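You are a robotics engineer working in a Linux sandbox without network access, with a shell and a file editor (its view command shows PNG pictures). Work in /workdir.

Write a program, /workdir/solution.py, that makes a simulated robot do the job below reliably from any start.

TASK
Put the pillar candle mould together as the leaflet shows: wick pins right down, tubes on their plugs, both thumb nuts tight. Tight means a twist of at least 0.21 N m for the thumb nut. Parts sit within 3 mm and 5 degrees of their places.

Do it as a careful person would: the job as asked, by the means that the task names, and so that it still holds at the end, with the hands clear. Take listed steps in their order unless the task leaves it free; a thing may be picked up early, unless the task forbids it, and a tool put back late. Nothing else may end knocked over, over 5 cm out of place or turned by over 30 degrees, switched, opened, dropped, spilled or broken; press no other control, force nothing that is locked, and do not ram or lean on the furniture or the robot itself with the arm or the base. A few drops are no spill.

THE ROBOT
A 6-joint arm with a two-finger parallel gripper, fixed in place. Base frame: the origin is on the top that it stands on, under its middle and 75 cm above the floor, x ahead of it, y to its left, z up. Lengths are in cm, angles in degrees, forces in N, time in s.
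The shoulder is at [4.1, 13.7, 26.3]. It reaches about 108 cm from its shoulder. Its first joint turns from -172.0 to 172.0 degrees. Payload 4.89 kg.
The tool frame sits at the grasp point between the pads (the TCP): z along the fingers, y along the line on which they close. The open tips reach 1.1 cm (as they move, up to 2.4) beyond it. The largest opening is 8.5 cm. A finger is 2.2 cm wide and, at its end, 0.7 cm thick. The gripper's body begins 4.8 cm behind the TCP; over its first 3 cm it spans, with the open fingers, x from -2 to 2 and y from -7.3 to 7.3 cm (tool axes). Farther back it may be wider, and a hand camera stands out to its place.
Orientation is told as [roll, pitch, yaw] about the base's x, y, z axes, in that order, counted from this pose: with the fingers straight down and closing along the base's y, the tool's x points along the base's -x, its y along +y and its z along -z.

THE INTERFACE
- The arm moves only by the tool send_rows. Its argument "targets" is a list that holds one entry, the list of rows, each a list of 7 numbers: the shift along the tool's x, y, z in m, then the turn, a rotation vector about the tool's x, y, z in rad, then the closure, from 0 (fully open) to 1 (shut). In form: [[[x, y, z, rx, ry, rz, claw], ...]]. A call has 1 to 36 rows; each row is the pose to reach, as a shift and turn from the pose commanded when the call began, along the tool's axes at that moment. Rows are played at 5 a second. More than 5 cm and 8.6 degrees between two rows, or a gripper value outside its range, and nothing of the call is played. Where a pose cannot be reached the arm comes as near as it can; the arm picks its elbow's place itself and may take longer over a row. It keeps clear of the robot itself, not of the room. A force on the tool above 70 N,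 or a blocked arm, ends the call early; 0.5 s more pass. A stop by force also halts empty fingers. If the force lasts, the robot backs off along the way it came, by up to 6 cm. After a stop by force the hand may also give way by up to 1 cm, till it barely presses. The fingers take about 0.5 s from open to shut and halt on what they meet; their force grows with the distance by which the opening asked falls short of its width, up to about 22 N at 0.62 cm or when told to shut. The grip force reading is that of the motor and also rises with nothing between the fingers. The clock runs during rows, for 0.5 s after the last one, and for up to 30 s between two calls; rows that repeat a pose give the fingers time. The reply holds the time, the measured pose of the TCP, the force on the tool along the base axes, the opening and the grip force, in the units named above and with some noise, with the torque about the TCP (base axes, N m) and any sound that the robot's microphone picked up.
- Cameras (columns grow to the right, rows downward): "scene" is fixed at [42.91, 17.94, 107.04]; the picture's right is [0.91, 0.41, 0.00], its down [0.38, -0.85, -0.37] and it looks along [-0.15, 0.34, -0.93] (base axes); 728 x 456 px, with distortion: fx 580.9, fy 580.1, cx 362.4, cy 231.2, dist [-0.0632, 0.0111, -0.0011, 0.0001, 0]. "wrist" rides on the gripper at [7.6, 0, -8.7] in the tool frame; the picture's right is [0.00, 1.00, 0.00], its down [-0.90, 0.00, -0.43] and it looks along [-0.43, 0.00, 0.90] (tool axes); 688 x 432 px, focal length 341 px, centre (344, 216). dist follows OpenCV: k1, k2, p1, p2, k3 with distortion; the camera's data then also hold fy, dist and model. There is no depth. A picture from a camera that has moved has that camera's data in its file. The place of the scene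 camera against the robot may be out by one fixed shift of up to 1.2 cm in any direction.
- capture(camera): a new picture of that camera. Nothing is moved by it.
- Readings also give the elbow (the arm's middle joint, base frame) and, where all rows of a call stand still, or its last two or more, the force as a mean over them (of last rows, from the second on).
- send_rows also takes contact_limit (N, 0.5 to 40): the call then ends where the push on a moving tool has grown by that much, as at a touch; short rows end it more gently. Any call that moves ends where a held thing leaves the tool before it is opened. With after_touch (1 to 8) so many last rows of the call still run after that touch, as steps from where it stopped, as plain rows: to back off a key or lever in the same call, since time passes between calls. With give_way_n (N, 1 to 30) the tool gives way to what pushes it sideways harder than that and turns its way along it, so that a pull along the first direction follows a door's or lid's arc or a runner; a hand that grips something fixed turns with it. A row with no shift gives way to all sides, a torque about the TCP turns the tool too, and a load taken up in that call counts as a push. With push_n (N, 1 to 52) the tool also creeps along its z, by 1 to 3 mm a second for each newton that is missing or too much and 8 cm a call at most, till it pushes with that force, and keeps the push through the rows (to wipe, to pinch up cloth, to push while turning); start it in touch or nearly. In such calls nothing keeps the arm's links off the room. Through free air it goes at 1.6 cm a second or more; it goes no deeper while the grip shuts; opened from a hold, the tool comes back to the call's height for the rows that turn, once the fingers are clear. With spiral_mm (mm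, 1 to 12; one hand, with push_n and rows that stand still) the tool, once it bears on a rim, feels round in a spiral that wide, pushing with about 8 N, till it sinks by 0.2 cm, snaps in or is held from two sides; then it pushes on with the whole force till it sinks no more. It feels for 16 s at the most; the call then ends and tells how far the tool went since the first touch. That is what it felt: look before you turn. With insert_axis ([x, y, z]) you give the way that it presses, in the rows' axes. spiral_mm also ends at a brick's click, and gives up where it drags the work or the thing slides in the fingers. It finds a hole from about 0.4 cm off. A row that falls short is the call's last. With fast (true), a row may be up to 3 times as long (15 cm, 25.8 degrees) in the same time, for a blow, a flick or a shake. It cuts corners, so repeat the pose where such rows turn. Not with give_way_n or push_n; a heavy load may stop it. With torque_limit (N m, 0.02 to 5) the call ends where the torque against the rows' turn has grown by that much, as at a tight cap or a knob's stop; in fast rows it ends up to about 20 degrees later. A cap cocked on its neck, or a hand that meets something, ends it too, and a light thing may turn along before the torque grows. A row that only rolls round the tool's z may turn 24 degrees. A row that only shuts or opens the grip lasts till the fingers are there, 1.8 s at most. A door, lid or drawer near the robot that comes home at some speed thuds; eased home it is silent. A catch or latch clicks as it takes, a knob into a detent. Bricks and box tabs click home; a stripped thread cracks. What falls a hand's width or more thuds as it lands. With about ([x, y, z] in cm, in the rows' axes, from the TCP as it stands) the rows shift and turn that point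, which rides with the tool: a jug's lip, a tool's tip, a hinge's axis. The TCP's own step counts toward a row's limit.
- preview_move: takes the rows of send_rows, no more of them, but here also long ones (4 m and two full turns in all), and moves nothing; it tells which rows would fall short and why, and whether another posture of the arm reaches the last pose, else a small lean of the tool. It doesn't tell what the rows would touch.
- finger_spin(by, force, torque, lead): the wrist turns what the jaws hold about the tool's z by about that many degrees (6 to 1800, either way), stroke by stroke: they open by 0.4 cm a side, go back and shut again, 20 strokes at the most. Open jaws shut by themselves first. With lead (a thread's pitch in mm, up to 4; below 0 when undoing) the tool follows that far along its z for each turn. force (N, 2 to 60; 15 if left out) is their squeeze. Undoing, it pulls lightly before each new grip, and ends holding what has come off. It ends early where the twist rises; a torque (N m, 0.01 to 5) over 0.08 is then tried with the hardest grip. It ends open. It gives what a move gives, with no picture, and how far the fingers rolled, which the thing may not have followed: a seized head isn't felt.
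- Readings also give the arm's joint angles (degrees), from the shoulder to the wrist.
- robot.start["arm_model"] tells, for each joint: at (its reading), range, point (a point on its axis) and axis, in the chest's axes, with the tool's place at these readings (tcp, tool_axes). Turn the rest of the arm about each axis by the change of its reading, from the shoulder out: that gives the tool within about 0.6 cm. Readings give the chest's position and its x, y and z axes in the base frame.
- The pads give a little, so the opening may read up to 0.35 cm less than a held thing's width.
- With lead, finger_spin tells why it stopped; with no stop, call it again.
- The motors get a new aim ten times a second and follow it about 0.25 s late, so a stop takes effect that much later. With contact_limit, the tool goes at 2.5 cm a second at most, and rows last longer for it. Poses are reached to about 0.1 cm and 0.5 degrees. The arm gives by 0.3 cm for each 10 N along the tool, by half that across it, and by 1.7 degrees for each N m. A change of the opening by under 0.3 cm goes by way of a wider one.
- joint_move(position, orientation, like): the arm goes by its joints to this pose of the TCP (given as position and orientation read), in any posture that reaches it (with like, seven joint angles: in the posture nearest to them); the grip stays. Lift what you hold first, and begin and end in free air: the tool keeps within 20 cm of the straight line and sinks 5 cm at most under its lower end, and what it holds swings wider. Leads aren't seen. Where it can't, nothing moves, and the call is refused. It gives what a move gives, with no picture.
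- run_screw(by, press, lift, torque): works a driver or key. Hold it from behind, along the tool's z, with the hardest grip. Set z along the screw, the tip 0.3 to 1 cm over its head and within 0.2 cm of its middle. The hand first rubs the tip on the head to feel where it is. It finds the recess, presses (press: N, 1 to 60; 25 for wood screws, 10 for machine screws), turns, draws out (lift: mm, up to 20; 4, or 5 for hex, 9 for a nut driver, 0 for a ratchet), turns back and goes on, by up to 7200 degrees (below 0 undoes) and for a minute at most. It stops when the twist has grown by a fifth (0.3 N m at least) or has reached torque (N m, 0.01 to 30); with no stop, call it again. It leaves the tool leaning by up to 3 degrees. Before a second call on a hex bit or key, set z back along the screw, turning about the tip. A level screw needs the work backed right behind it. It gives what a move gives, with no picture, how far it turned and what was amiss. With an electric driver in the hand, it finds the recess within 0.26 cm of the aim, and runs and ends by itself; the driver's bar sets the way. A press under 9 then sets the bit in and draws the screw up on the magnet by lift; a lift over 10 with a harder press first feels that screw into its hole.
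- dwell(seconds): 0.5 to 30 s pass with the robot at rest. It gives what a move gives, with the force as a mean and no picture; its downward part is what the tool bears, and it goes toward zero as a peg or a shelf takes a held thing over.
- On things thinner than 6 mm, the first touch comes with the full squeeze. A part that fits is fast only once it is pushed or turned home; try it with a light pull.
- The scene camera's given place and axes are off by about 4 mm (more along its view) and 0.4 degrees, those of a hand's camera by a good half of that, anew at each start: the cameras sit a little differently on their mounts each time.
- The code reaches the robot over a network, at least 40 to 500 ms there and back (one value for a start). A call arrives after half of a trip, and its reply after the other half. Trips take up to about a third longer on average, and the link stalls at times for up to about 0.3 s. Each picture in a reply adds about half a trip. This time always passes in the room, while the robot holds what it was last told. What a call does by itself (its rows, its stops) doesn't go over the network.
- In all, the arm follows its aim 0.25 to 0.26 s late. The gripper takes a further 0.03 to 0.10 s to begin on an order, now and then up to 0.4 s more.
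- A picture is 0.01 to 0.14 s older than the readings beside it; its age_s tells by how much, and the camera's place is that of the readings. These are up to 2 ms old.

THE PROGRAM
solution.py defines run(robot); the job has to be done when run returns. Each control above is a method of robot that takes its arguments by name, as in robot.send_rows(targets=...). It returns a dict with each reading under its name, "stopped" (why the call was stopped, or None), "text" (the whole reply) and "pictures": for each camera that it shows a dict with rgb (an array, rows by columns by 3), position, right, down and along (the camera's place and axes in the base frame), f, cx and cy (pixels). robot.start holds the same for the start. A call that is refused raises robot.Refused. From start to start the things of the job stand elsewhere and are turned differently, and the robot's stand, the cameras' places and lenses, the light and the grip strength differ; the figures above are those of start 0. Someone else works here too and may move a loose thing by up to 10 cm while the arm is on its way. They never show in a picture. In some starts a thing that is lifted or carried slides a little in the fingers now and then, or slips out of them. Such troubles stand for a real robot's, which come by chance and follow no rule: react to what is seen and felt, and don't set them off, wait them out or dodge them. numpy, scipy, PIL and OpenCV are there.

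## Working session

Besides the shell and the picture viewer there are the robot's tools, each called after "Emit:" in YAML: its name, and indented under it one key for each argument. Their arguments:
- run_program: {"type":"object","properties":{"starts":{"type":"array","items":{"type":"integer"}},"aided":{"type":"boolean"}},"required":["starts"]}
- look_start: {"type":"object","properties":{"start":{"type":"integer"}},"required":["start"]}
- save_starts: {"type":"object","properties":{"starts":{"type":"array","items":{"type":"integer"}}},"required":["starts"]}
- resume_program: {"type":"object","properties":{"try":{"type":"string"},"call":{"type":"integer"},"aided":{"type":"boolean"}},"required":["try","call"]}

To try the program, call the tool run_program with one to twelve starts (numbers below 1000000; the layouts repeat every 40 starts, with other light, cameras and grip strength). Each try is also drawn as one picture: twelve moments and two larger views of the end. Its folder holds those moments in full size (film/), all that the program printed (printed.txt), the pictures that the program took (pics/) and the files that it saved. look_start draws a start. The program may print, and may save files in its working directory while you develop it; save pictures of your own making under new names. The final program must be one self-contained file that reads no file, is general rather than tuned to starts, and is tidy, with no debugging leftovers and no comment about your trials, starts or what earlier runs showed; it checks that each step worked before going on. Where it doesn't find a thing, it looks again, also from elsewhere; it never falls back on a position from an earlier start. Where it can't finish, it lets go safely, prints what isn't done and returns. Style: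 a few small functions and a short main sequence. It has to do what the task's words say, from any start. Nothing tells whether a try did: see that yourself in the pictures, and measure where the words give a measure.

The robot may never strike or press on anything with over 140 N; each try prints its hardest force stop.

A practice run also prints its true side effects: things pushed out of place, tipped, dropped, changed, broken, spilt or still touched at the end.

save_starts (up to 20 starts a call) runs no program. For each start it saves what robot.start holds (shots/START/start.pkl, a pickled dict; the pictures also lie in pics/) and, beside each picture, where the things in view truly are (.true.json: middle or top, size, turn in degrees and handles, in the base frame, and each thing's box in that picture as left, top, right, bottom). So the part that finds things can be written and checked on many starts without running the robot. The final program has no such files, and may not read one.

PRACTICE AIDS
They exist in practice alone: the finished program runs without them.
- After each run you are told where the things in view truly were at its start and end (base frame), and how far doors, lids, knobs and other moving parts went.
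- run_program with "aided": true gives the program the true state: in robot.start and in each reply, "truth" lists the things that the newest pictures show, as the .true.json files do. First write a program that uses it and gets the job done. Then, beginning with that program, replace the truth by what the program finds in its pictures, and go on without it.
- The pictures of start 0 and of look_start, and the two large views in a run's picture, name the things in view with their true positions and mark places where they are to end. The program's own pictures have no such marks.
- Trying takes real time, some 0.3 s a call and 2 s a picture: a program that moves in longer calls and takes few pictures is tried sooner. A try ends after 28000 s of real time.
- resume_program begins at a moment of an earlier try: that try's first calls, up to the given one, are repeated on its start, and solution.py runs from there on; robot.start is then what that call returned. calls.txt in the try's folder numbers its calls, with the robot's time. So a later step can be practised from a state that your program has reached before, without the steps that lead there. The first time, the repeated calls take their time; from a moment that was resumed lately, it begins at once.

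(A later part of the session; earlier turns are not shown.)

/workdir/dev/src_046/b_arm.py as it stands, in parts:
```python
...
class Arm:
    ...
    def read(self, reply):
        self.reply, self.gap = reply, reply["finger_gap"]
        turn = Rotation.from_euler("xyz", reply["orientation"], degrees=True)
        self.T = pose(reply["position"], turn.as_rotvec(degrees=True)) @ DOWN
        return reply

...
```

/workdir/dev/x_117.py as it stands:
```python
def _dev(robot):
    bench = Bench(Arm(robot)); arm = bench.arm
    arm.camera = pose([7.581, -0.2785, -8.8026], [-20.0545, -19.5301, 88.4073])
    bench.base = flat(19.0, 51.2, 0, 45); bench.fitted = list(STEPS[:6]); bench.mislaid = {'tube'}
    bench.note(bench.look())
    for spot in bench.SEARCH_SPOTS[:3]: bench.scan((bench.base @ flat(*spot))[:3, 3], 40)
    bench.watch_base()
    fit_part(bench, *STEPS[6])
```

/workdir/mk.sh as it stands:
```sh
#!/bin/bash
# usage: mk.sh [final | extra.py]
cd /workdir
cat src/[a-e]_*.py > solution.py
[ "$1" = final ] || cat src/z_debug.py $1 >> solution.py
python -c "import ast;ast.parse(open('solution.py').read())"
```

```bash
cd /workdir && ./mk.sh dev/x_117.py && echo ok
```

```text
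ok
```

Emit:
resume_program:
  try: "044_start117"
  call: 199
  aided: true

```text
start 117: the program ran to its end; ended at 686 s after 92 calls; force stops 0; side effects: none; picture: runs/048_start117/film.png
truly, at the start (base frame, cm): red sealing pad middle [1.3, 35.7, 1.9], turned 152.0 degrees; blue pouring plate middle [-18.6, 30.5, 1.3], turned 131.0 degrees; wick pin middle [53.4, 71.4, 6.1], turned 66.0 degrees; mould tube middle [43.0, 49.6, 3.8], turned 102.0 degrees; wick pin middle [48.8, 73.5, 6.1], turned 66.0 degrees; mould tube middle [37.2, 61.9, 3.8], turned -156.0 degrees; wick pin middle [44.2, 75.5, 6.1], turned 66.0 degrees; mould tube middle [31.5, 81.9, 3.8], turned 7.0 degrees; thumb nut middle [10.8, 58.6, 0.9], turned 69.0 degrees; thumb nut middle [27.4, 70.5, 0.9], turned -133.0 degrees
truly, at the end (base frame, cm): red sealing pad middle [18.9, 51.2, 2.9], turned -135.0 degrees; blue pouring plate middle [-18.6, 30.5, 1.3], turned 131.0 degrees; wick pin middle [23.5, 55.7, 6.1], turned 90.0 degrees; mould tube middle [14.5, 46.9, 6.6], turned 120.0 degrees; wick pin middle [19.1, 51.1, 6.1], turned 59.0 degrees; mould tube middle [23.3, 55.7, 6.6], turned 104.0 degrees; wick pin middle [14.5, 46.6, 6.1], turned 120.0 degrees; mould tube middle [18.9, 51.3, 6.6], turned 14.0 degrees; thumb nut middle [10.8, 58.6, 0.9], turned 69.0 degrees; thumb nut middle [26.6, 70.9, 0.9], turned -132.0 degrees; mould base middle [19.0, 51.2, 6.2], turned 45.0 degrees; leaflet middle [-3.4, 69.9, 13.3], turned 50.0 degrees; plate rest middle [-0.8, 31.7, 0.6], turned 63.0 degrees; pin block middle [48.6, 73.5, 1.3], turned 66.0 degrees
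Trying again: the fingers met something on the way to the tube.
!! TROUBLE in pick the fingers met something on the way to the tube
```

```bash
cd /workdir && grep -E "^\*|^!!|grasp|TOUCH|shut_on|TRUE tube" runs/048_start117/log.txt | cut -c1-200 | grep -v can_follow | head -50
```

```text
    TRUE tube [14.5, 46.9, 6.6] y 120.0 t 0 [2.8, 10.3]
    TRUE tube [19.2, 78.9, 2.0] y 171.0 t 90 [-0.4, 4.4]
    TRUE tube [18.9, 51.3, 6.6] y 14.0 t 0 [2.8, 10.3]
   grasp tube (19.86 82.58 2.05 y-95.4 t90.0) held [-5.5   0.   -0.44][ 0. 90.  0.] room 9.9 clear 1.42 wrist 9.5
  #19 feel<pick<fetch 525.5 [19.55, 80.53, 6.37] [0.1, -0.1, 80.8] F [0.2, 0.6, -0.3] Tq [0.02, 0.0, -0.01] gap 5.33 stopped in row 4: TOUCH
    TRUE tube [19.1, 79.0, 2.0] y 171.0 t 90 [-0.5, 4.5]
!! TROUBLE in pick the fingers met something on the way to the tube
   grasp tube (19.74 82.58 2.05 y13.7 t90.0) held [ 5.5   0.   -0.98][ -0. -90.  -0.] room 10.4 clear 1.22 wrist 8.7
  #35 shut_on<pick<fetch 561.1 [19.11, 77.03, 2.9] [14.8, -0.3, 81.1] F [-0.6, -0.5, -0.3] Tq [-0.01, -0.01, 0.01] gap 4.12 mF[0.16, -0.06, 0.51]
    TRUE tube [19.2, 79.0, 2.0] y 171.0 t 90 [-0.5, 4.5]
    TRUE tube [19.2, 79.1, 5.1] y 170.0 t 90 [2.5, 7.6]
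* picked tube [ 5.58  0.   -0.91][  0.   -89.75   0.  ] #37
    TRUE tube [31.0, 41.3, 7.1] y 179.0 t 90 [4.3, 9.9]
    TRUE tube [30.9, 41.4, 2.4] y -180.0 t 90 [-0.5, 5.2]
    TRUE tube [30.9, 41.4, 2.1] y 180.0 t 90 [-0.8, 4.9]
* left 0.07
    TRUE tube [31.3, 41.4, 2.1] y 180.0 t 90 [-0.6, 4.7]
* laid tube #48
   grasp tube (31.38 45.20 2.05 y75.3 t90.0) held [ 3.8   0.   -4.41][  0. -45.   0.] room 5.8 clear 1.38 wrist 5.8
  #56 shut_on<pick<fetch 610.0 [31.38, 39.37, 2.48] [-0.1, -45.1, 89.8] F [0.0, 0.7, 0.7] Tq [-0.01, 0.0, -0.01] gap 3.99 mF[0.09, -0.06, 0.29]
    TRUE tube [31.4, 41.4, 2.0] y 180.0 t 90 [-0.5, 4.5]
    TRUE tube [31.3, 41.5, 5.0] y 180.0 t 90 [2.4, 7.5]
* picked tube [ 3.81  0.   -4.43][  0.  -44.9   0. ] #58
    TRUE tube [31.1, 39.9, 8.8] y 105.0 t 0 [5.0, 12.5]
    TRUE tube [30.9, 40.0, 4.1] y 105.0 t 0 [0.3, 7.9]
    TRUE tube [30.9, 40.0, 3.8] y 105.0 t 0 [0.0, 7.5]
* left -0.01
* laid tube #69
   grasp tube (31.01 40.00 -0.00 y0.0 t0.0) held [ 0.    0.   -5.94][ 0. -0.  0.] room 11.0 clear 4.87 wrist 16.5
    TRUE tube [37.4, 37.7, 3.8] y 104.0 t 0 [0.0, 7.5]
   grasp tube (37.58 37.73 0.00 y-0.0 t0.0) held [ 0.    0.   -5.94][ 0. -0.  0.] room 11.0 clear 4.87 wrist 20.3
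   grasp tube (37.56 37.73 0.00 y-0.0 t0.0) held [ 0.    0.   -5.94][ 0. -0.  0.] room 11.0 clear 4.87 wrist 20.3
  #79 shut_on<pick<fetch 656.6 [37.66, 37.66, 6.08] [0.1, 0.0, 74.8] F [-0.2, -0.3, -0.8] Tq [0.0, 0.0, 0.02] gap 4.1 mF[-0.29, -0.02, 0.28]
    TRUE tube [37.7, 37.6, 3.8] y 104.0 t 0 [0.0, 7.5]
    TRUE tube [37.5, 37.8, 6.6] y 104.0 t 0 [2.8, 10.4]
* picked tube [-0.02 -0.11 -5.96][ 0.   -0.08  0.  ] #81
    TRUE tube [23.3, 55.7, 20.9] y 104.0 t 0 [17.1, 24.7]
    TRUE tube [23.3, 55.7, 7.5] y 104.0 t 0 [3.7, 11.3]
    TRUE tube [23.3, 55.7, 6.6] y 104.0 t 0 [2.8, 10.3]
* left 0.14
* ok tube #92
```

```bash
cd /workdir && ./mk.sh final && mkdir -p dev/src_049 && cp src/* dev/src_049/ && wc -l solution.py && awk 'length>120' solution.py | wc -l && (python -m pyflakes solution.py 2>&1 | head) ; grep -n -i -E "debug|pickle|open\(|truth" solution.py; md5sum solution.py
```

```text
1454 solution.py
0
python3.13: No module named pyflakes
1730a555ea975ac6faeaebe6e3cbd3ed  solution.py
```

Emit:
run_program:
  starts: [97,98,99,102,103,105,106,107,108,109,157,120]

```text
start 97: the program ran to its end; ended at 950 s after 368 calls; force stops 0; side effects: none; picture: runs/049_start97/film.png
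truly, at the start (base frame, cm): red sealing pad middle [25.2, -27.8, 1.9], turned 26.0 degrees; blue pouring plate middle [40.0, -9.8, 0.7], turned 144.0 degrees; wick pin middle [25.7, -86.9, 6.1], turned -52.0 degrees; mould tube middle [11.7, -74.2, 3.8], turned -124.0 degrees; wick pin middle [29.6, -83.8, 6.1], turned -52.0 degrees; mould tube middle [29.4, -69.8, 3.8], turned 129.0 degrees; wick pin middle [33.6, -80.7, 6.1], turned -52.0 degrees; mould tube middle [51.3, -77.3, 3.8], turned 57.0 degrees; thumb nut middle [40.9, -59.6, 0.9], turned 81.0 degrees; thumb nut middle [43.6, -73.7, 0.9], turned 169.0 degrees; mould base middle [27.8, -49.6, 6.2], turned -90.0 degrees; plate rest middle [21.4, -23.1, 0.6], turned -73.0 degrees; leaflet middle [58.0, -48.3, 13.3], turned -91.0 degrees
truly, at the end (base frame, cm): red sealing pad middle [27.8, -49.4, 2.9], turned -90.0 degrees; blue pouring plate middle [27.8, -49.4, 10.9], turned 90.0 degrees; wick pin middle [27.8, -55.8, 6.1], turned -45.0 degrees; mould tube middle [27.8, -49.4, 6.5], turned -108.0 degrees; wick pin middle [27.7, -49.6, 6.1], turned -44.0 degrees; mould tube middle [27.8, -43.2, 6.5], turned 129.0 degrees; wick pin middle [27.8, -43.4, 6.1], turned 0.0 degrees; mould tube middle [27.8, -55.6, 6.5], turned 73.0 degrees; thumb nut middle [27.8, -39.2, 11.6], turned 47.0 degrees; thumb nut middle [27.8, -59.6, 11.6], turned 106.0 degrees; mould base middle [27.8, -49.4, 6.2], turned -90.0 degrees; plate rest middle [21.4, -23.1, 0.6], turned -73.0 degrees; leaflet middle [58.0, -48.3, 13.3], turned -91.0 degrees
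Trying again: the nut is not in the fingers.
The mould is together and both thumb nuts are tight.

start 98: the program ran to its end; ended at 975 s after 385 calls; force stops 0; side effects: none; picture: runs/049_start98/film.png
truly, at the start (base frame, cm): red sealing pad middle [20.0, 24.1, 1.9], turned 98.0 degrees; blue pouring plate middle [5.0, 23.9, 1.3], turned -43.0 degrees; mould tube middle [69.0, 14.0, 3.8], turned -99.0 degrees; mould tube middle [62.3, 16.9, 3.8], turned -5.0 degrees; mould tube middle [65.9, 33.7, 3.8], turned 128.0 degrees; thumb nut middle [57.7, 40.6, 0.9], turned 92.0 degrees; thumb nut middle [64.6, 41.2, 0.9], turned 85.0 degrees; leaflet middle [44.6, 58.2, 13.3], turned 0.0 degrees; mould base middle [44.6, 27.8, 6.2], turned 0.0 degrees; plate rest middle [15.3, 23.5, 0.6], turned 8.0 degrees
truly, at the end (base frame, cm): red sealing pad middle [44.3, 27.4, 2.9], turned 180.0 degrees; blue pouring plate middle [44.4, 27.4, 10.9], turned 0.0 degrees; wick pin middle [38.2, 27.2, 6.1], turned 75.0 degrees; mould tube middle [50.5, 27.4, 6.5], turned -84.0 degrees; wick pin middle [44.4, 27.2, 6.1], turned 30.0 degrees; mould tube middle [38.1, 27.5, 6.5], turned -5.0 degrees; wick pin middle [50.6, 27.6, 6.1], turned 45.0 degrees; mould tube middle [44.3, 27.5, 6.5], turned 143.0 degrees; thumb nut middle [34.1, 27.4, 11.6], turned 71.0 degrees; thumb nut middle [54.5, 27.4, 11.6], turned 31.0 degrees; mould base middle [44.3, 27.4, 6.2], turned 0.0 degrees; leaflet middle [44.6, 58.2, 13.3], turned 0.0 degrees; plate rest middle [15.4, 23.5, 0.6], turned 8.0 degrees
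The mould is together and both thumb nuts are tight.

start 99: the program ran to its end; ended at 902 s after 326 calls; force stops 0; side effects: none; picture: runs/049_start99/film.png
truly, at the start (base frame, cm): red sealing pad middle [11.4, -46.4, 0.7], turned 112.0 degrees; blue pouring plate middle [40.2, -7.4, 1.8], turned -141.0 degrees; wick pin middle [28.0, -75.9, 6.1], turned -108.0 degrees; mould tube middle [17.0, -65.5, 3.8], turned -122.0 degrees; wick pin middle [32.7, -77.5, 6.1], turned -108.0 degrees; mould tube middle [27.3, -60.0, 3.8], turned -23.0 degrees; wick pin middle [37.5, -79.0, 6.1], turned -108.0 degrees; mould tube middle [46.7, -66.8, 3.8], turned 79.0 degrees; thumb nut middle [41.3, -42.4, 0.9], turned -120.0 degrees; thumb nut middle [36.3, -36.2, 0.9], turned -179.0 degrees; mould base middle [27.8, -39.6, 6.2], turned -90.0 degrees; pin block middle [32.9, -77.5, 1.3], turned -108.0 degrees; leaflet middle [58.2, -39.6, 13.3], turned -90.0 degrees; ivory pillar candle middle [61.8, -69.6, 3.4], turned -90.0 degrees
truly, at the end (base frame, cm): red sealing pad middle [27.7, -39.3, 2.9], turned 90.0 degrees; blue pouring plate middle [27.8, -39.3, 10.9], turned 90.0 degrees; wick pin middle [27.7, -33.4, 6.1], turned -29.0 degrees; mould tube middle [27.7, -39.3, 6.5], turned -136.0 degrees; wick pin middle [27.5, -39.2, 6.1], turned -104.0 degrees; mould tube middle [27.7, -33.2, 6.6], turned -22.0 degrees; wick pin middle [27.8, -45.5, 6.1], turned -104.0 degrees; mould tube middle [27.8, -45.6, 6.5], turned 65.0 degrees; thumb nut middle [27.8, -49.5, 11.6], turned 174.0 degrees; thumb nut middle [27.6, -29.1, 11.6], turned 179.0 degrees; mould base middle [27.7, -39.3, 6.2], turned -89.0 degrees; plate rest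 middle [30.8, -14.4, 0.6], turned -91.0 degrees; leaflet middle [58.2, -39.6, 13.3], turned -90.0 degrees
The mould is together and both thumb nuts are tight.

start 102: the program ran to its end; ended at 910 s after 335 calls; force stops 0; side effects: none; picture: runs/049_start102/film.png
truly, at the start (base frame, cm): red sealing pad middle [18.4, -26.7, 1.9], turned 19.0 degrees; blue pouring plate middle [22.5, -12.4, 1.9], turned -10.0 degrees; wick pin middle [25.3, -83.3, 6.1], turned -100.0 degrees; mould tube middle [16.7, -72.0, 3.8], turned 55.0 degrees; wick pin middle [30.2, -84.1, 6.1], turned -100.0 degrees; mould tube middle [30.6, -69.0, 3.8], turned -130.0 degrees; wick pin middle [35.1, -85.0, 6.1], turned -100.0 degrees; mould tube middle [40.4, -74.6, 3.8], turned 168.0 degrees; thumb nut middle [36.4, -46.7, 0.9], turned 74.0 degrees; thumb nut middle [35.8, -53.8, 0.9], turned -58.0 degrees; mould base middle [22.8, -49.6, 6.2], turned -90.0 degrees
truly, at the end (base frame, cm): red sealing pad middle [22.7, -49.4, 2.9], turned -90.0 degrees; blue pouring plate middle [22.6, -49.4, 10.9], turned 90.0 degrees; wick pin middle [22.5, -43.1, 6.1], turned -149.0 degrees; mould tube middle [22.8, -49.4, 6.5], turned 70.0 degrees; wick pin middle [22.6, -49.3, 6.1], turned -105.0 degrees; mould tube middle [22.7, -43.2, 6.6], turned -131.0 degrees; wick pin middle [22.7, -55.9, 6.1], turned -105.0 degrees; mould tube middle [22.7, -55.6, 6.5], turned -177.0 degrees; thumb nut middle [22.7, -59.7, 11.6], turned -9.0 degrees; thumb nut middle [22.7, -39.3, 11.7], turned -115.0 degrees; mould base middle [22.7, -49.5, 6.2], turned -90.0 degrees; plate rest middle [16.9, -22.3, 0.6], turned -71.0 degrees; leaflet middle [53.2, -49.6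, 13.3], turned -90.0 degrees
The mould is together and both thumb nuts are tight.

start 103: the program ran to its end; ended at 987 s after 334 calls; force stops 0; side effects: none; picture: runs/049_start103/film.png
truly, at the start (base frame, cm): red sealing pad middle [19.7, -26.8, 1.9], turned 0.0 degrees; blue pouring plate middle [32.4, -9.6, 0.7], turned -1.0 degrees; wick pin middle [9.2, -89.2, 6.1], turned -64.0 degrees; mould tube middle [6.6, -67.5, 3.8], turned -161.0 degrees; wick pin middle [13.7, -87.0, 6.1], turned -64.0 degrees; mould tube middle [13.5, -76.7, 3.8], turned 105.0 degrees; wick pin middle [18.2, -84.9, 6.1], turned -64.0 degrees; mould tube middle [34.3, -76.3, 3.8], turned -98.0 degrees; thumb nut middle [37.0, -48.0, 0.9], turned -78.0 degrees; thumb nut middle [37.1, -65.4, 0.9], turned 163.0 degrees; leaflet middle [52.0, -50.2, 13.3], turned -91.0 degrees; mould base middle [22.8, -49.6, 6.2], turned -90.0 degrees; plate rest middle [19.7, -22.1, 0.6], turned -90.0 degrees
truly, at the end (base frame, cm): red sealing pad middle [22.9, -49.4, 2.9], turned -90.0 degrees; blue pouring plate middle [22.9, -49.5, 10.9], turned -90.0 degrees; wick pin middle [22.8, -55.6, 6.1], turned -60.0 degrees; mould tube middle [22.9, -43.3, 6.6], turned -162.0 degrees; wick pin middle [22.8, -49.7, 6.1], turned -60.0 degrees; mould tube middle [22.8, -49.4, 6.5], turned 90.0 degrees; wick pin middle [22.9, -43.2, 6.1], turned -15.0 degrees; mould tube middle [22.9, -55.7, 6.5], turned -113.0 degrees; thumb nut middle [22.9, -39.2, 11.7], turned -77.0 degrees; thumb nut middle [22.8, -59.6, 11.6], turned 88.0 degrees; mould base middle [22.8, -49.4, 6.2], turned -90.0 degrees; leaflet middle [52.0, -50.2, 13.3], turned -91.0 degrees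; plate rest middle [19.7, -22.2, 0.6], turned -91.0 degrees
The mould is together and both thumb nuts are tight.

start 105: the program ran to its end; ended at 899 s after 359 calls; force stops 0; side effects: none; picture: runs/049_start105/film.png
truly, at the start (base frame, cm): red sealing pad middle [26.1, -19.7, 1.9], turned -5.0 degrees; blue pouring plate middle [35.5, -1.7, 1.3], turned -129.0 degrees; wick pin middle [9.2, -76.3, 6.1], turned -76.0 degrees; mould tube middle [17.8, -58.9, 3.8], turned -37.0 degrees; wick pin middle [14.1, -75.1, 6.1], turned -76.0 degrees; mould tube middle [31.6, -70.1, 3.8], turned 178.0 degrees; wick pin middle [18.9, -73.9, 6.1], turned -76.0 degrees; mould tube middle [37.3, -63.5, 3.8], turned -61.0 degrees; thumb nut middle [32.0, -36.5, 0.9], turned -93.0 degrees; thumb nut middle [37.7, -52.2, 0.9], turned -139.0 degrees; mould base middle [22.8, -39.6, 6.2], turned -90.0 degrees; leaflet middle [53.2, -39.6, 13.3], turned -90.0 degrees; plate rest middle [26.6, -15.0, 0.6], turned -95.0 degrees
truly, at the end (base frame, cm): red sealing pad middle [22.7, -39.4, 2.9], turned -90.0 degrees; blue pouring plate middle [22.7, -39.4, 10.9], turned -90.0 degrees; wick pin middle [22.6, -45.8, 6.1], turned -75.0 degrees; mould tube middle [22.6, -33.1, 6.5], turned -37.0 degrees; wick pin middle [22.9, -39.2, 6.1], turned -89.0 degrees; mould tube middle [22.7, -45.5, 6.5], turned -167.0 degrees; wick pin middle [22.7, -33.1, 6.1], turned -30.0 degrees; mould tube middle [22.7, -39.4, 6.5], turned -46.0 degrees; thumb nut middle [22.7, -29.1, 11.6], turned -123.0 degrees; thumb nut middle [22.7, -49.5, 11.6], turned 162.0 degrees; mould base middle [22.7, -39.3, 6.2], turned -90.0 degrees; plate rest middle [26.5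, -15.2, 0.6], turned -95.0 degrees; leaflet middle [53.2, -39.6, 13.3], turned -90.0 degrees
The mould is together and both thumb nuts are tight.

start 106: the program ran to its end; ended at 1111 s after 433 calls; force stops 0; side effects: none; picture: runs/049_start106/film.png
truly, at the start (base frame, cm): red sealing pad middle [32.6, -18.3, 1.9], turned -176.0 degrees; blue pouring plate middle [44.9, -5.4, 0.7], turned 160.0 degrees; wick pin middle [23.8, -70.1, 6.1], turned -88.0 degrees; mould tube middle [10.3, -46.8, 3.8], turned -28.0 degrees; wick pin middle [28.8, -70.0, 6.1], turned -88.0 degrees; mould tube middle [22.6, -61.5, 3.8], turned -174.0 degrees; wick pin middle [33.8, -69.8, 6.1], turned -88.0 degrees; mould tube middle [42.6, -62.9, 3.8], turned 175.0 degrees; thumb nut middle [39.2, -37.5, 0.9], turned -92.0 degrees; thumb nut middle [38.2, -56.0, 0.9], turned 110.0 degrees
truly, at the end (base frame, cm): red sealing pad middle [27.7, -44.4, 2.9], turned 91.0 degrees; blue pouring plate middle [27.7, -44.4, 10.9], turned 90.0 degrees; wick pin middle [27.4, -44.4, 6.1], turned -81.0 degrees; mould tube middle [27.6, -38.2, 6.6], turned -27.0 degrees; wick pin middle [27.5, -37.9, 6.1], turned -149.0 degrees; mould tube middle [27.7, -44.3, 6.5], turned -174.0 degrees; wick pin middle [27.7, -50.8, 6.1], turned -90.0 degrees; mould tube middle [27.8, -50.6, 6.5], turned 179.0 degrees; thumb nut middle [27.6, -34.1, 11.6], turned -98.0 degrees; thumb nut middle [27.8, -54.5, 11.6], turned 44.0 degrees; mould base middle [27.7, -44.3, 6.2], turned -89.0 degrees; plate rest middle [31.1, -19.0, 0.6], turned -79.0 degrees; leaflet middle [58.2, -44.6, 13.3], turned -90.0 degrees; pin block middle [28.9, -69.9, 1.3], turned -88.0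 degrees
Trying again: the tube slid in the fingers.
The mould is together and both thumb nuts are tight.

start 107: the program ran to its end; ended at 873 s after 333 calls; force stops 0; side effects: none; picture: runs/049_start107/film.png
truly, at the start (base frame, cm): red sealing pad middle [18.9, -26.4, 1.9], turned -12.0 degrees; blue pouring plate middle [28.8, -13.0, 1.4], turned 179.0 degrees; mould tube middle [11.4, -63.8, 3.8], turned -36.0 degrees; mould tube middle [31.0, -68.7, 3.8], turned -142.0 degrees; mould tube middle [40.8, -78.3, 3.8], turned -10.0 degrees; thumb nut middle [32.6, -54.3, 0.9], turned -130.0 degrees; thumb nut middle [36.8, -61.4, 0.9], turned -29.0 degrees; mould base middle [22.8, -49.6, 6.2], turned -90.0 degrees; plate rest middle [19.9, -21.7, 0.6], turned -102.0 degrees; leaflet middle [50.7, -47.9, 13.3], turned -91.0 degrees
truly, at the end (base frame, cm): red sealing pad middle [22.7, -49.4, 2.9], turned -90.0 degrees; blue pouring plate middle [22.7, -49.4, 10.9], turned 90.0 degrees; wick pin middle [22.6, -55.4, 6.1], turned -90.0 degrees; mould tube middle [22.8, -43.3, 6.6], turned -36.0 degrees; wick pin middle [22.5, -49.4, 6.1], turned -90.0 degrees; mould tube middle [22.7, -49.4, 6.5], turned -172.0 degrees; wick pin middle [22.6, -43.3, 6.1], turned -30.0 degrees; mould tube middle [22.8, -55.6, 6.5], turned -25.0 degrees; thumb nut middle [22.8, -39.2, 11.6], turned -139.0 degrees; thumb nut middle [22.8, -59.6, 11.6], turned -94.0 degrees; mould base middle [22.8, -49.4, 6.2], turned -90.0 degrees; leaflet middle [50.7, -47.9, 13.3], turned -91.0 degrees; plate rest middle [19.9, -21.9, 0.6], turned -102.0 degrees
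The mould is together and both thumb nuts are tight.

start 108: the program ran to its end; ended at 1088 s after 369 calls; force stops 0; side effects: none; picture: runs/049_start108/film.png
truly, at the start (base frame, cm): red sealing pad middle [14.1, -29.7, 1.9], turned -6.0 degrees; blue pouring plate middle [27.6, -11.2, 1.4], turned 45.0 degrees; mould tube middle [11.2, -61.1, 3.8], turned 3.0 degrees; mould tube middle [24.1, -67.1, 3.8], turned -93.0 degrees; mould tube middle [38.4, -74.6, 3.8], turned 53.0 degrees; thumb nut middle [33.1, -61.3, 0.9], turned 121.0 degrees; thumb nut middle [28.9, -74.6, 0.9], turned 2.0 degrees; leaflet middle [53.5, -48.1, 13.3], turned -90.0 degrees; plate rest middle [14.6, -25.0, 0.6], turned -96.0 degrees; mould base middle [22.8, -49.6, 6.2], turned -90.0 degrees
truly, at the end (base frame, cm): red sealing pad middle [22.9, -49.5, 2.9], turned -90.0 degrees; blue pouring plate middle [22.9, -49.4, 10.9], turned 90.0 degrees; wick pin middle [22.7, -43.5, 6.1], turned -31.0 degrees; mould tube middle [22.8, -49.5, 6.5], turned 22.0 degrees; wick pin middle [22.6, -49.6, 6.1], turned -119.0 degrees; mould tube middle [22.8, -43.4, 6.5], turned -93.0 degrees; wick pin middle [22.9, -55.7, 6.1], turned -120.0 degrees; mould tube middle [22.9, -55.8, 6.5], turned 69.0 degrees; thumb nut middle [22.8, -39.3, 11.6], turned 90.0 degrees; thumb nut middle [22.9, -59.7, 11.6], turned -57.0 degrees; mould base middle [22.8, -49.5, 6.2], turned -90.0 degrees; plate rest middle [14.6, -25.0, 0.6], turned -96.0 degrees; leaflet middle [53.5, -48.1, 13.3], turned -90.0 degrees
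The mould is together and both thumb nuts are tight.

start 109: the program ran to its end; ended at 917 s after 345 calls; force stops 0; side effects: none; picture: runs/049_start109/film.png
truly, at the start (base frame, cm): red sealing pad middle [24.2, -27.5, 1.9], turned -10.0 degrees; blue pouring plate middle [30.7, -12.1, 1.0], turned 81.0 degrees; wick pin middle [16.3, -88.2, 6.1], turned -62.0 degrees; mould tube middle [11.0, -59.8, 3.8], turned -68.0 degrees; wick pin middle [20.7, -85.9, 6.1], turned -62.0 degrees; mould tube middle [24.7, -67.0, 3.8], turned 87.0 degrees; wick pin middle [25.2, -83.5, 6.1], turned -62.0 degrees; mould tube middle [36.1, -75.4, 3.8], turned -32.0 degrees; thumb nut middle [35.4, -52.7, 0.9], turned 9.0 degrees; thumb nut middle [39.2, -66.3, 0.9], turned 135.0 degrees; plate rest middle [25.0, -22.8, 0.6], turned -100.0 degrees; leaflet middle [53.2, -49.6, 13.3], turned -90.0 degrees
truly, at the end (base frame, cm): red sealing pad middle [22.8, -49.2, 2.9], turned -90.0 degrees; blue pouring plate middle [22.8, -49.1, 10.9], turned 90.0 degrees; wick pin middle [22.9, -55.2, 6.1], turned -59.0 degrees; mould tube middle [22.8, -43.0, 6.5], turned -68.0 degrees; wick pin middle [22.6, -49.4, 6.1], turned -60.0 degrees; mould tube middle [22.8, -49.2, 6.5], turned 87.0 degrees; wick pin middle [22.8, -43.2, 6.1], turned -15.0 degrees; mould tube middle [22.8, -55.4, 6.5], turned -17.0 degrees; thumb nut middle [22.8, -39.0, 11.6], turned -30.0 degrees; thumb nut middle [22.8, -59.4, 11.6], turned 79.0 degrees; mould base middle [22.8, -49.2, 6.2], turned -90.0 degrees; plate rest middle [25.0, -22.9, 0.6], turned -100.0 degrees; leaflet middle [53.2, -49.6, 13.3], turned -90.0 degrees
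The mould is together and both thumb nuts are tight.

start 157: the program ran to its end; ended at 1211 s after 521 calls; force stops 0; side effects: none; picture: runs/049_start157/film.png
truly, at the start (base frame, cm): red sealing pad middle [1.3, 35.7, 1.9], turned 152.0 degrees; blue pouring plate middle [-18.6, 30.5, 1.3], turned 131.0 degrees; wick pin middle [53.4, 71.4, 6.1], turned 66.0 degrees; mould tube middle [43.0, 49.6, 3.8], turned 102.0 degrees; wick pin middle [48.8, 73.5, 6.1], turned 66.0 degrees; mould tube middle [37.2, 61.9, 3.8], turned -156.0 degrees; wick pin middle [44.3, 75.5, 6.1], turned 66.0 degrees; mould tube middle [31.5, 81.8, 3.8], turned 7.0 degrees; thumb nut middle [10.8, 58.6, 0.9], turned 69.0 degrees; thumb nut middle [27.4, 70.5, 0.9], turned -133.0 degrees; mould base middle [19.0, 51.2, 6.2], turned 45.0 degrees; pin block middle [48.7, 73.5, 1.3], turned 66.0 degrees
truly, at the end (base frame, cm): red sealing pad middle [18.8, 51.0, 2.9], turned -135.0 degrees; blue pouring plate middle [18.9, 51.0, 10.9], turned 45.0 degrees; wick pin middle [23.2, 55.4, 6.1], turned 90.0 degrees; mould tube middle [14.5, 46.6, 6.5], turned 102.0 degrees; wick pin middle [18.8, 51.0, 6.1], turned 60.0 degrees; mould tube middle [23.1, 55.4, 6.5], turned -120.0 degrees; wick pin middle [14.5, 46.8, 6.1], turned 120.0 degrees; mould tube middle [18.8, 51.0, 6.5], turned 22.0 degrees; thumb nut middle [11.6, 43.7, 11.6], turned 42.0 degrees; thumb nut middle [26.0, 58.2, 11.6], turned 8.0 degrees; mould base middle [18.8, 51.0, 6.2], turned 45.0 degrees; leaflet middle [-3.2, 69.9, 13.3], turned 49.0 degrees; plate rest middle [-0.9, 31.6, 0.6], turned 62.0 degrees
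Trying again: the arm did not get there (stopped in row 9: the held thing left the tool; the commanded pose is now the measured one).
Trying again: the arm did not get there (stopped in row 8: the held thing left the tool; the commanded pose is now the measured one).
Trying again: the arm did not get there (stopped in row 10: the held thing left the tool; the commanded pose is now the measured one).
The mould is together and both thumb nuts are tight.

start 120: the program ran to its end; ended at 968 s after 328 calls; force stops 0; side effects: none; picture: runs/049_start120/film.png
truly, at the start (base frame, cm): red sealing pad middle [2.0, 36.5, 1.9], turned 134.0 degrees; blue pouring plate middle [-15.5, 32.3, 1.7], turned -10.0 degrees; wick pin middle [47.5, 68.7, 6.1], turned 43.0 degrees; mould tube middle [45.8, 60.5, 3.8], turned 116.0 degrees; wick pin middle [44.1, 72.4, 6.1], turned 43.0 degrees; mould tube middle [32.7, 50.8, 3.8], turned 124.0 degrees; wick pin middle [40.7, 76.1, 6.1], turned 43.0 degrees; mould tube middle [33.7, 80.6, 3.8], turned 75.0 degrees; thumb nut middle [10.9, 59.1, 0.9], turned 108.0 degrees; thumb nut middle [17.3, 65.6, 0.9], turned -169.0 degrees; mould base middle [19.0, 51.2, 6.2], turned 45.0 degrees
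truly, at the end (base frame, cm): red sealing pad middle [18.8, 51.0, 2.9], turned 45.0 degrees; blue pouring plate middle [18.9, 51.0, 10.9], turned 45.0 degrees; wick pin middle [23.3, 55.6, 6.1], turned 45.0 degrees; mould tube middle [18.7, 50.9, 6.5], turned 131.0 degrees; wick pin middle [14.4, 46.9, 6.1], turned 89.0 degrees; mould tube middle [14.4, 46.7, 6.5], turned 124.0 degrees; wick pin middle [18.8, 51.3, 6.1], turned 45.0 degrees; mould tube middle [23.1, 55.4, 6.5], turned 90.0 degrees; thumb nut middle [11.6, 43.8, 11.6], turned 87.0 degrees; thumb nut middle [26.1, 58.2, 11.6], turned 127.0 degrees; mould base middle [18.8, 51.0, 6.2], turned 45.0 degrees; leaflet middle [-1.9, 69.4, 13.3], turned 48.0 degrees; plate rest middle [-1.4, 33.2, 0.6], turned 44.0 degrees
The mould is together and both thumb nuts are tight.
```

```bash
cd /workdir && cat dev/t30.py | head -40; python dev/t30.py 049 | tail -14
```

```text
# pin tips at the end of unaided runs, redrawn on the plane of the tips
import glob,json,sys
exec(open('/workdir/solution.py').read())
def load(f):
    j=json.load(open(f[:-4]+'.json')); j['rgb']=cv2.imread(f)[...,::-1]
    E=np.eye(4); E[:3,:3]=np.c_[j['right'],j['down'],j['along']]; E[:3,3]=j['position']
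    return View(j,E@inv(CAMERA),8.5,CAMERA)
rows=[]
for d in sorted(glob.glob('/workdir/runs/'+sys.argv[1]+'_*')):
    fs=sorted(glob.glob(d+'/pics/*_wrist.png'))
    V=[load(f) for f in fs[1:6]]
    g=[T for v in V for T in detect(v,'base')]
    cam,base,m=best_fit(calibrate(V,facing(T,T[:3,3]-SHOULDER)) for T in g)
    L=[load(f) for f in fs[-2:]]
    parts=[(k,flat(at,0,SEAT[k])) for k,at in STEPS]
    tiles=[]
    for v in L: v.camera=cam
    for _ in range(2):
        vs=[v.beside([(k,base@s) for k,s in parts]) for v in L]
        val,m2=fit_edges('base',vs,lambda x,v:v.from_base()@base@flat(x[0],x[1],0,x[2]),(0.3,0.3,1),(7,4,2.5,1.5))
        base=base@flat(val[0],val[1],0,val[2])
    for x in PLUGS:
        c=carry_points(base,(x,0,11.45))
        v=min(L,key=lambda v:norm(((v.tool@v.camera)[:3,3]-c)[:2]))
        rgb,_=v.sample(level_grid(c,1.25,0.0125,11.45))
        im=np.ascontiguousarray(np.clip(rgb*1.3,0,255).astype('uint8')[...,::-1])
        cv2.circle(im,(100,100),int(0.3*(11.45-1.4)/(6.1-1.4)/0.0125),(0,255,0),1); cv2.circle(im,(100,100),1,(0,255,0),-1)
        cv2.putText(im,f'{d[-2:]} {x}',(3,12),0,0.45,(0,255,255),1); tiles.append(im)
    rows.append(np.hstack(tiles)); print(d,round(m,2),round(m2,2),base[:2,3].round(2))
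cv2.imwrite('/workdir/v_tips.png',np.vstack([np.hstack(rows[i:i+2]) for i in range(0,len(rows),2)]))
/workdir/runs/049_start102 0.93 0.88 [ 22.72 -49.4 ]
/workdir/runs/049_start103 0.99 0.9 [ 22.86 -49.54]
/workdir/runs/049_start105 0.98 0.89 [ 22.58 -39.47]
/workdir/runs/049_start106 0.98 0.89 [ 27.67 -44.46]
/workdir/runs/049_start107 0.99 0.89 [ 22.72 -49.27]
/workdir/runs/049_start108 0.98 0.89 [ 22.82 -49.61]
/workdir/runs/049_start109 0.98 0.89 [ 22.91 -49.25]
/workdir/runs/049_start120 0.99 0.89 [18.77 51.11]
/workdir/runs/049_start157 0.98 0.89 [18.91 50.92]
/workdir/runs/049_start97 0.94 0.89 [ 27.94 -49.29]
/workdir/runs/049_start98 0.98 0.89 [44.21 27.39]
/workdir/runs/049_start99 0.99 0.9 [ 27.86 -39.4 ]
```

View /workdir/v_tips.png

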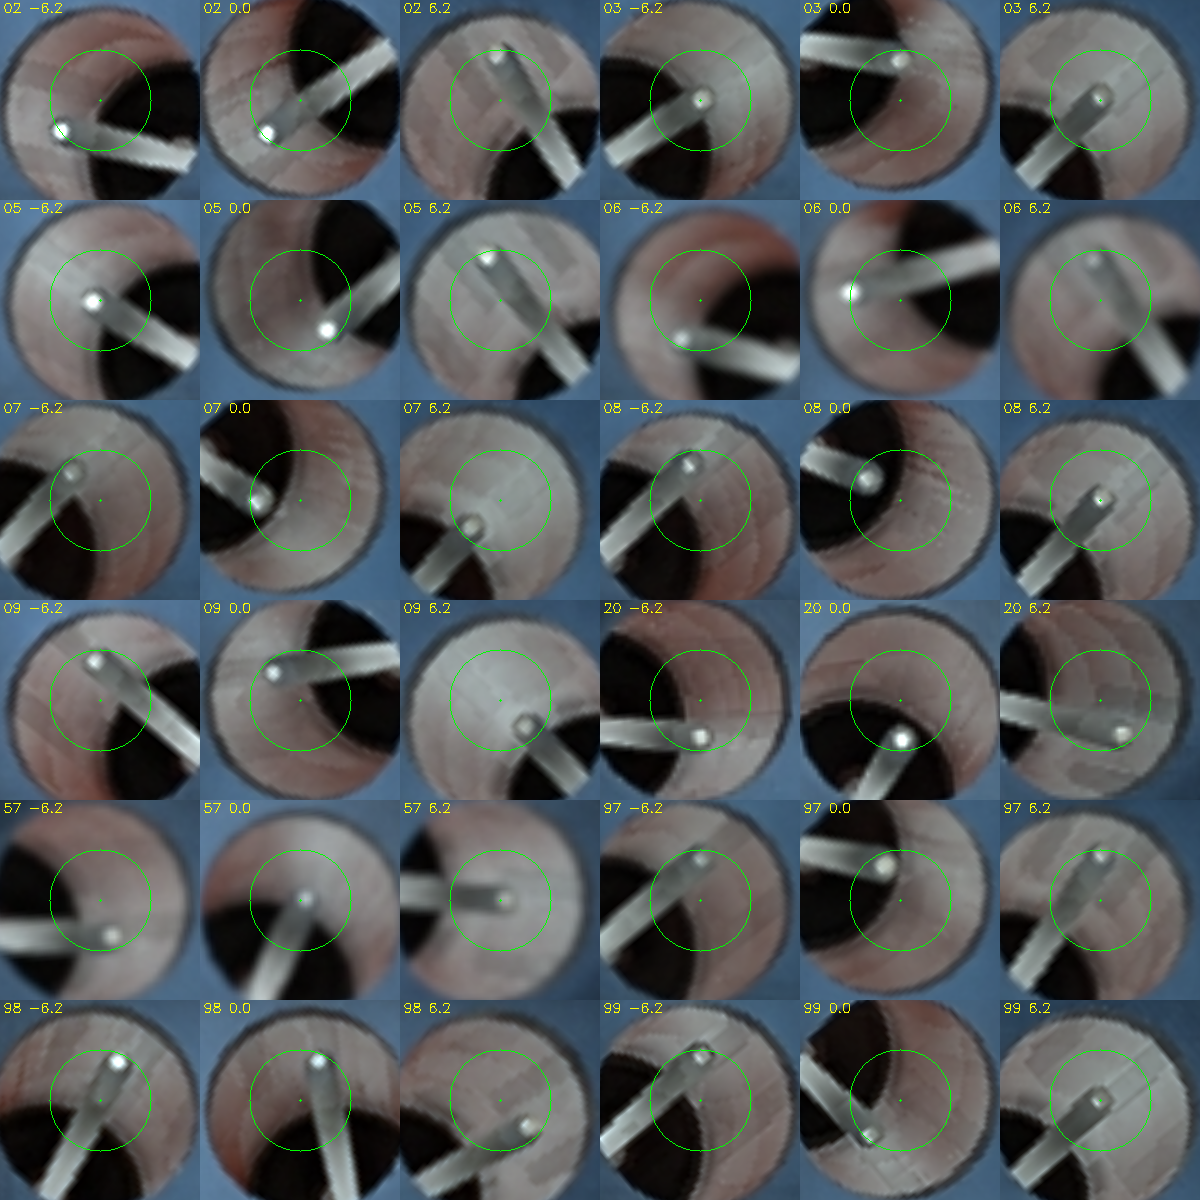

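View /workdir/runs/049_start157/film.png

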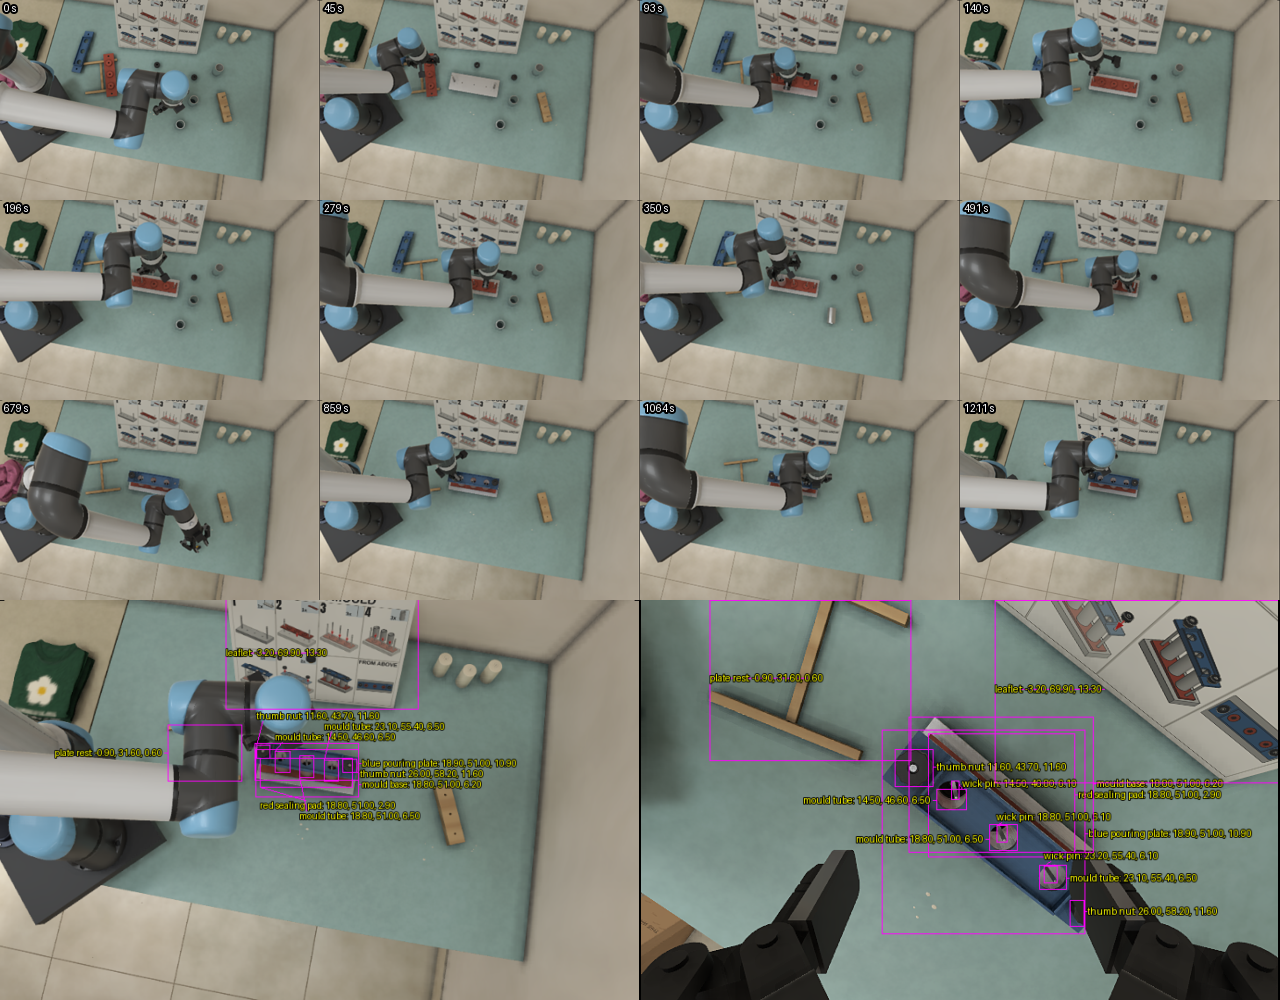

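```bash
cd /workdir && ls runs | grep -E "^0(37|40)" | tr '\n' ' '; cat > dev/t39.py <<'EOF'
import glob,re,sys,numpy as np
for d in sorted(glob.glob('/workdir/runs/'+sys.argv[1]+'_*')):
    L=open(d+'/log.txt').read().split('\n'); call=''; base=None; tr={}
    for l in L:
        m=re.match(r'  #(\d+) (\S+)',l)
        if m: call=m[1]+':'+'<'.join(m[2].split('<')[:2])
        m=re.match(r'    TRUE (\w+) (\[.*?\]) y (\S+) t (\S+)',l)
        if m and m[1]=='base': base=np.array(eval(m[2])),np.radians(float(m[3]))
        if m and m[1]=='pin' and base is not None:
            c=np.array(eval(m[2])); r=c-base[0]; x=r[0]*np.cos(base[1])+r[1]*np.sin(base[1])
            if np.hypot(*r[:2])<8 and c[2]<7.6:
                t=tr.setdefault(round(x/6.2),[])
                if not t or t[-1][1:]!=(c[2],m[4]): t.append((call,c[2],m[4]))
    print(d[-8:])
    for k,t in tr.items(): print('  ',k,' '.join(f'{a}|z{z}|t{tt}' for a,z,tt in t)[:230])
EOF
python dev/t39.py 040 | head -44
```

```text
037_start41 037_start42 037_start44 037_start45 037_start48 037_start49 037_start50 037_start51 037_start52 037_start53 037_start54 037_start61 040_start55 040_start56 040_start57 040_start58 040_start59 040_start62 040_start63 040_start65 040_start66 040_start67 040_start68 040_start69 _start55
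   -1 61:lower_to<insert|z6.1|t1 63:set_gap<let_go|z6.1|t2 70:lower_to<press_home|z6.1|t3 71:lower_to<press_home|z6.1|t2 72:follow<press_home|z6.1|t3
   0 88:lower_to<insert|z6.1|t1 90:set_gap<let_go|z6.1|t2 273:lower_to<insert|z6.1|t3
   1 116:lower_to<insert|z6.1|t1 117:lower_to<insert|z6.1|t0 125:lower_to<press_home|z6.1|t1 126:lower_to<press_home|z6.1|t0 127:follow<press_home|z6.1|t2 287:spin<turn_nut|z6.1|t3
_start56
   -1 61:lower_to<insert|z6.1|t1 72:follow<press_home|z6.1|t2 352:spin<turn_nut|z6.1|t3
   0 88:lower_to<insert|z6.1|t2 113:lower_to<insert|z6.1|t3
   1 113:lower_to<insert|z6.1|t0 122:lower_to<press_home|z6.1|t1 124:follow<press_home|z6.1|t3 144:lower_to<insert|z6.1|t2 145:lower_to<insert|z6.1|t3
_start57
   -1 76:lower_to<insert|z6.1|t0 78:set_gap<let_go|z6.1|t2 87:follow<press_home|z6.1|t3
   0 102:lower_to<insert|z6.1|t2 104:set_gap<let_go|z6.1|t3 112:lower_to<press_home|z6.1|t2 113:follow<press_home|z6.1|t3 294:lower_to<insert|z6.1|t2 303:lower_to<press_home|z6.1|t3
   1 130:lower_to<insert|z6.1|t1 132:set_gap<let_go|z6.1|t2 139:lower_to<press_home|z6.1|t3 201:lower_to<insert|z6.1|t2 246:lower_to<insert|z6.1|t3 294:lower_to<insert|z6.1|t2 295:lower_to<insert|z6.1|t3
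_start58
   -1 94:lower_to<insert|z6.1|t1 95:lower_to<insert|z6.1|t2 105:follow<press_home|z6.1|t3
   0 119:lower_to<insert|z6.1|t1 121:set_gap<let_go|z6.1|t3
   1 148:lower_to<insert|z6.1|t1 150:set_gap<let_go|z6.1|t2 158:lower_to<press_home|z6.1|t1 159:follow<press_home|z6.1|t2 284:set_gap<let_go|z6.1|t3
_start59
   -1 61:lower_to<insert|z6.1|t1 63:set_gap<let_go|z6.1|t2 165:lower_to<insert|z6.1|t3
   0 88:lower_to<insert|z6.1|t1 90:set_gap<let_go|z6.1|t2 164:lower_to<insert|z6.1|t3
   1 115:lower_to<insert|z6.1|t0 117:set_gap<let_go|z6.1|t3
_start62
   -1 79:lower_to<insert|z6.1|t1 81:set_gap<let_go|z6.1|t2 90:follow<press_home|z6.1|t3
   0 106:lower_to<insert|z6.1|t0 108:set_gap<let_go|z6.1|t3
   1 134:lower_to<insert|z6.1|t1 136:set_gap<let_go|z6.1|t2 145:follow<press_home|z6.1|t3
_start63
   -1 86:lower_to<insert|z6.1|t1 95:lower_to<press_home|z6.1|t2 328:spin<turn_nut|z6.1|t3
   0 113:lower_to<insert|z6.1|t1 115:set_gap<let_go|z6.1|t0 122:lower_to<press_home|z6.1|t1 124:follow<press_home|z6.1|t2 328:spin<turn_nut|z6.1|t3
   1 139:lower_to<insert|z6.1|t1 141:set_gap<let_go|z6.1|t2 150:follow<press_home|z6.1|t0
_start65
   -1 63:lower_to<insert|z6.1|t1 65:set_gap<let_go|z6.1|t2 196:lower_to<insert|z6.1|t3
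   0 89:lower_to<insert|z6.1|t2 116:lower_to<insert|z6.1|t3
   1 116:lower_to<insert|z6.1|t2 118:set_gap<let_go|z6.1|t3 125:lower_to<press_home|z6.1|t2 127:follow<press_home|z6.1|t3
_start66
   -1 64:lower_to<insert|z6.1|t0 66:set_gap<let_go|z6.1|t3
   0 90:lower_to<insert|z6.1|t1 92:set_gap<let_go|z6.1|t2 238:lower_to<insert|z6.1|t3
   1 118:lower_to<insert|z6.1|t1 120:set_gap<let_go|z6.1|t2 266:lower_to<insert|z6.1|t3
_start67
   -1 63:lower_to<insert|z6.1|t1 65:set_gap<let_go|z6.1|t2 72:lower_to<press_home|z6.1|t3 73:lower_to<press_home|z6.1|t2 89:lower_to<insert|z6.1|t3
   0 89:lower_to<insert|z6.1|t2 99:lower_to<press_home|z6.1|t3 100:follow<press_home|z6.1|t2 117:lower_to<insert|z6.1|t3
   1 117:lower_to<insert|z6.1|t0 128:follow<press_home|z6.1|t1 283:spin<turn_nut|z6.1|t2 297:spin<turn_nut|z6.1|t3
_start68
   -1 65:lower_to<insert|z6.1|t1 67:set_gap<let_go|z6.1|t2 92:lower_to<insert|z6.1|t3
   0 92:lower_to<insert|z6.1|t0 94:set_gap<let_go|z6.1|t2 103:follow<press_home|z6.1|t3
   1 117:lower_to<insert|z6.1|t0 119:set_gap<let_go|z6.1|t1 275:lower_to<insert|z6.1|t0
```

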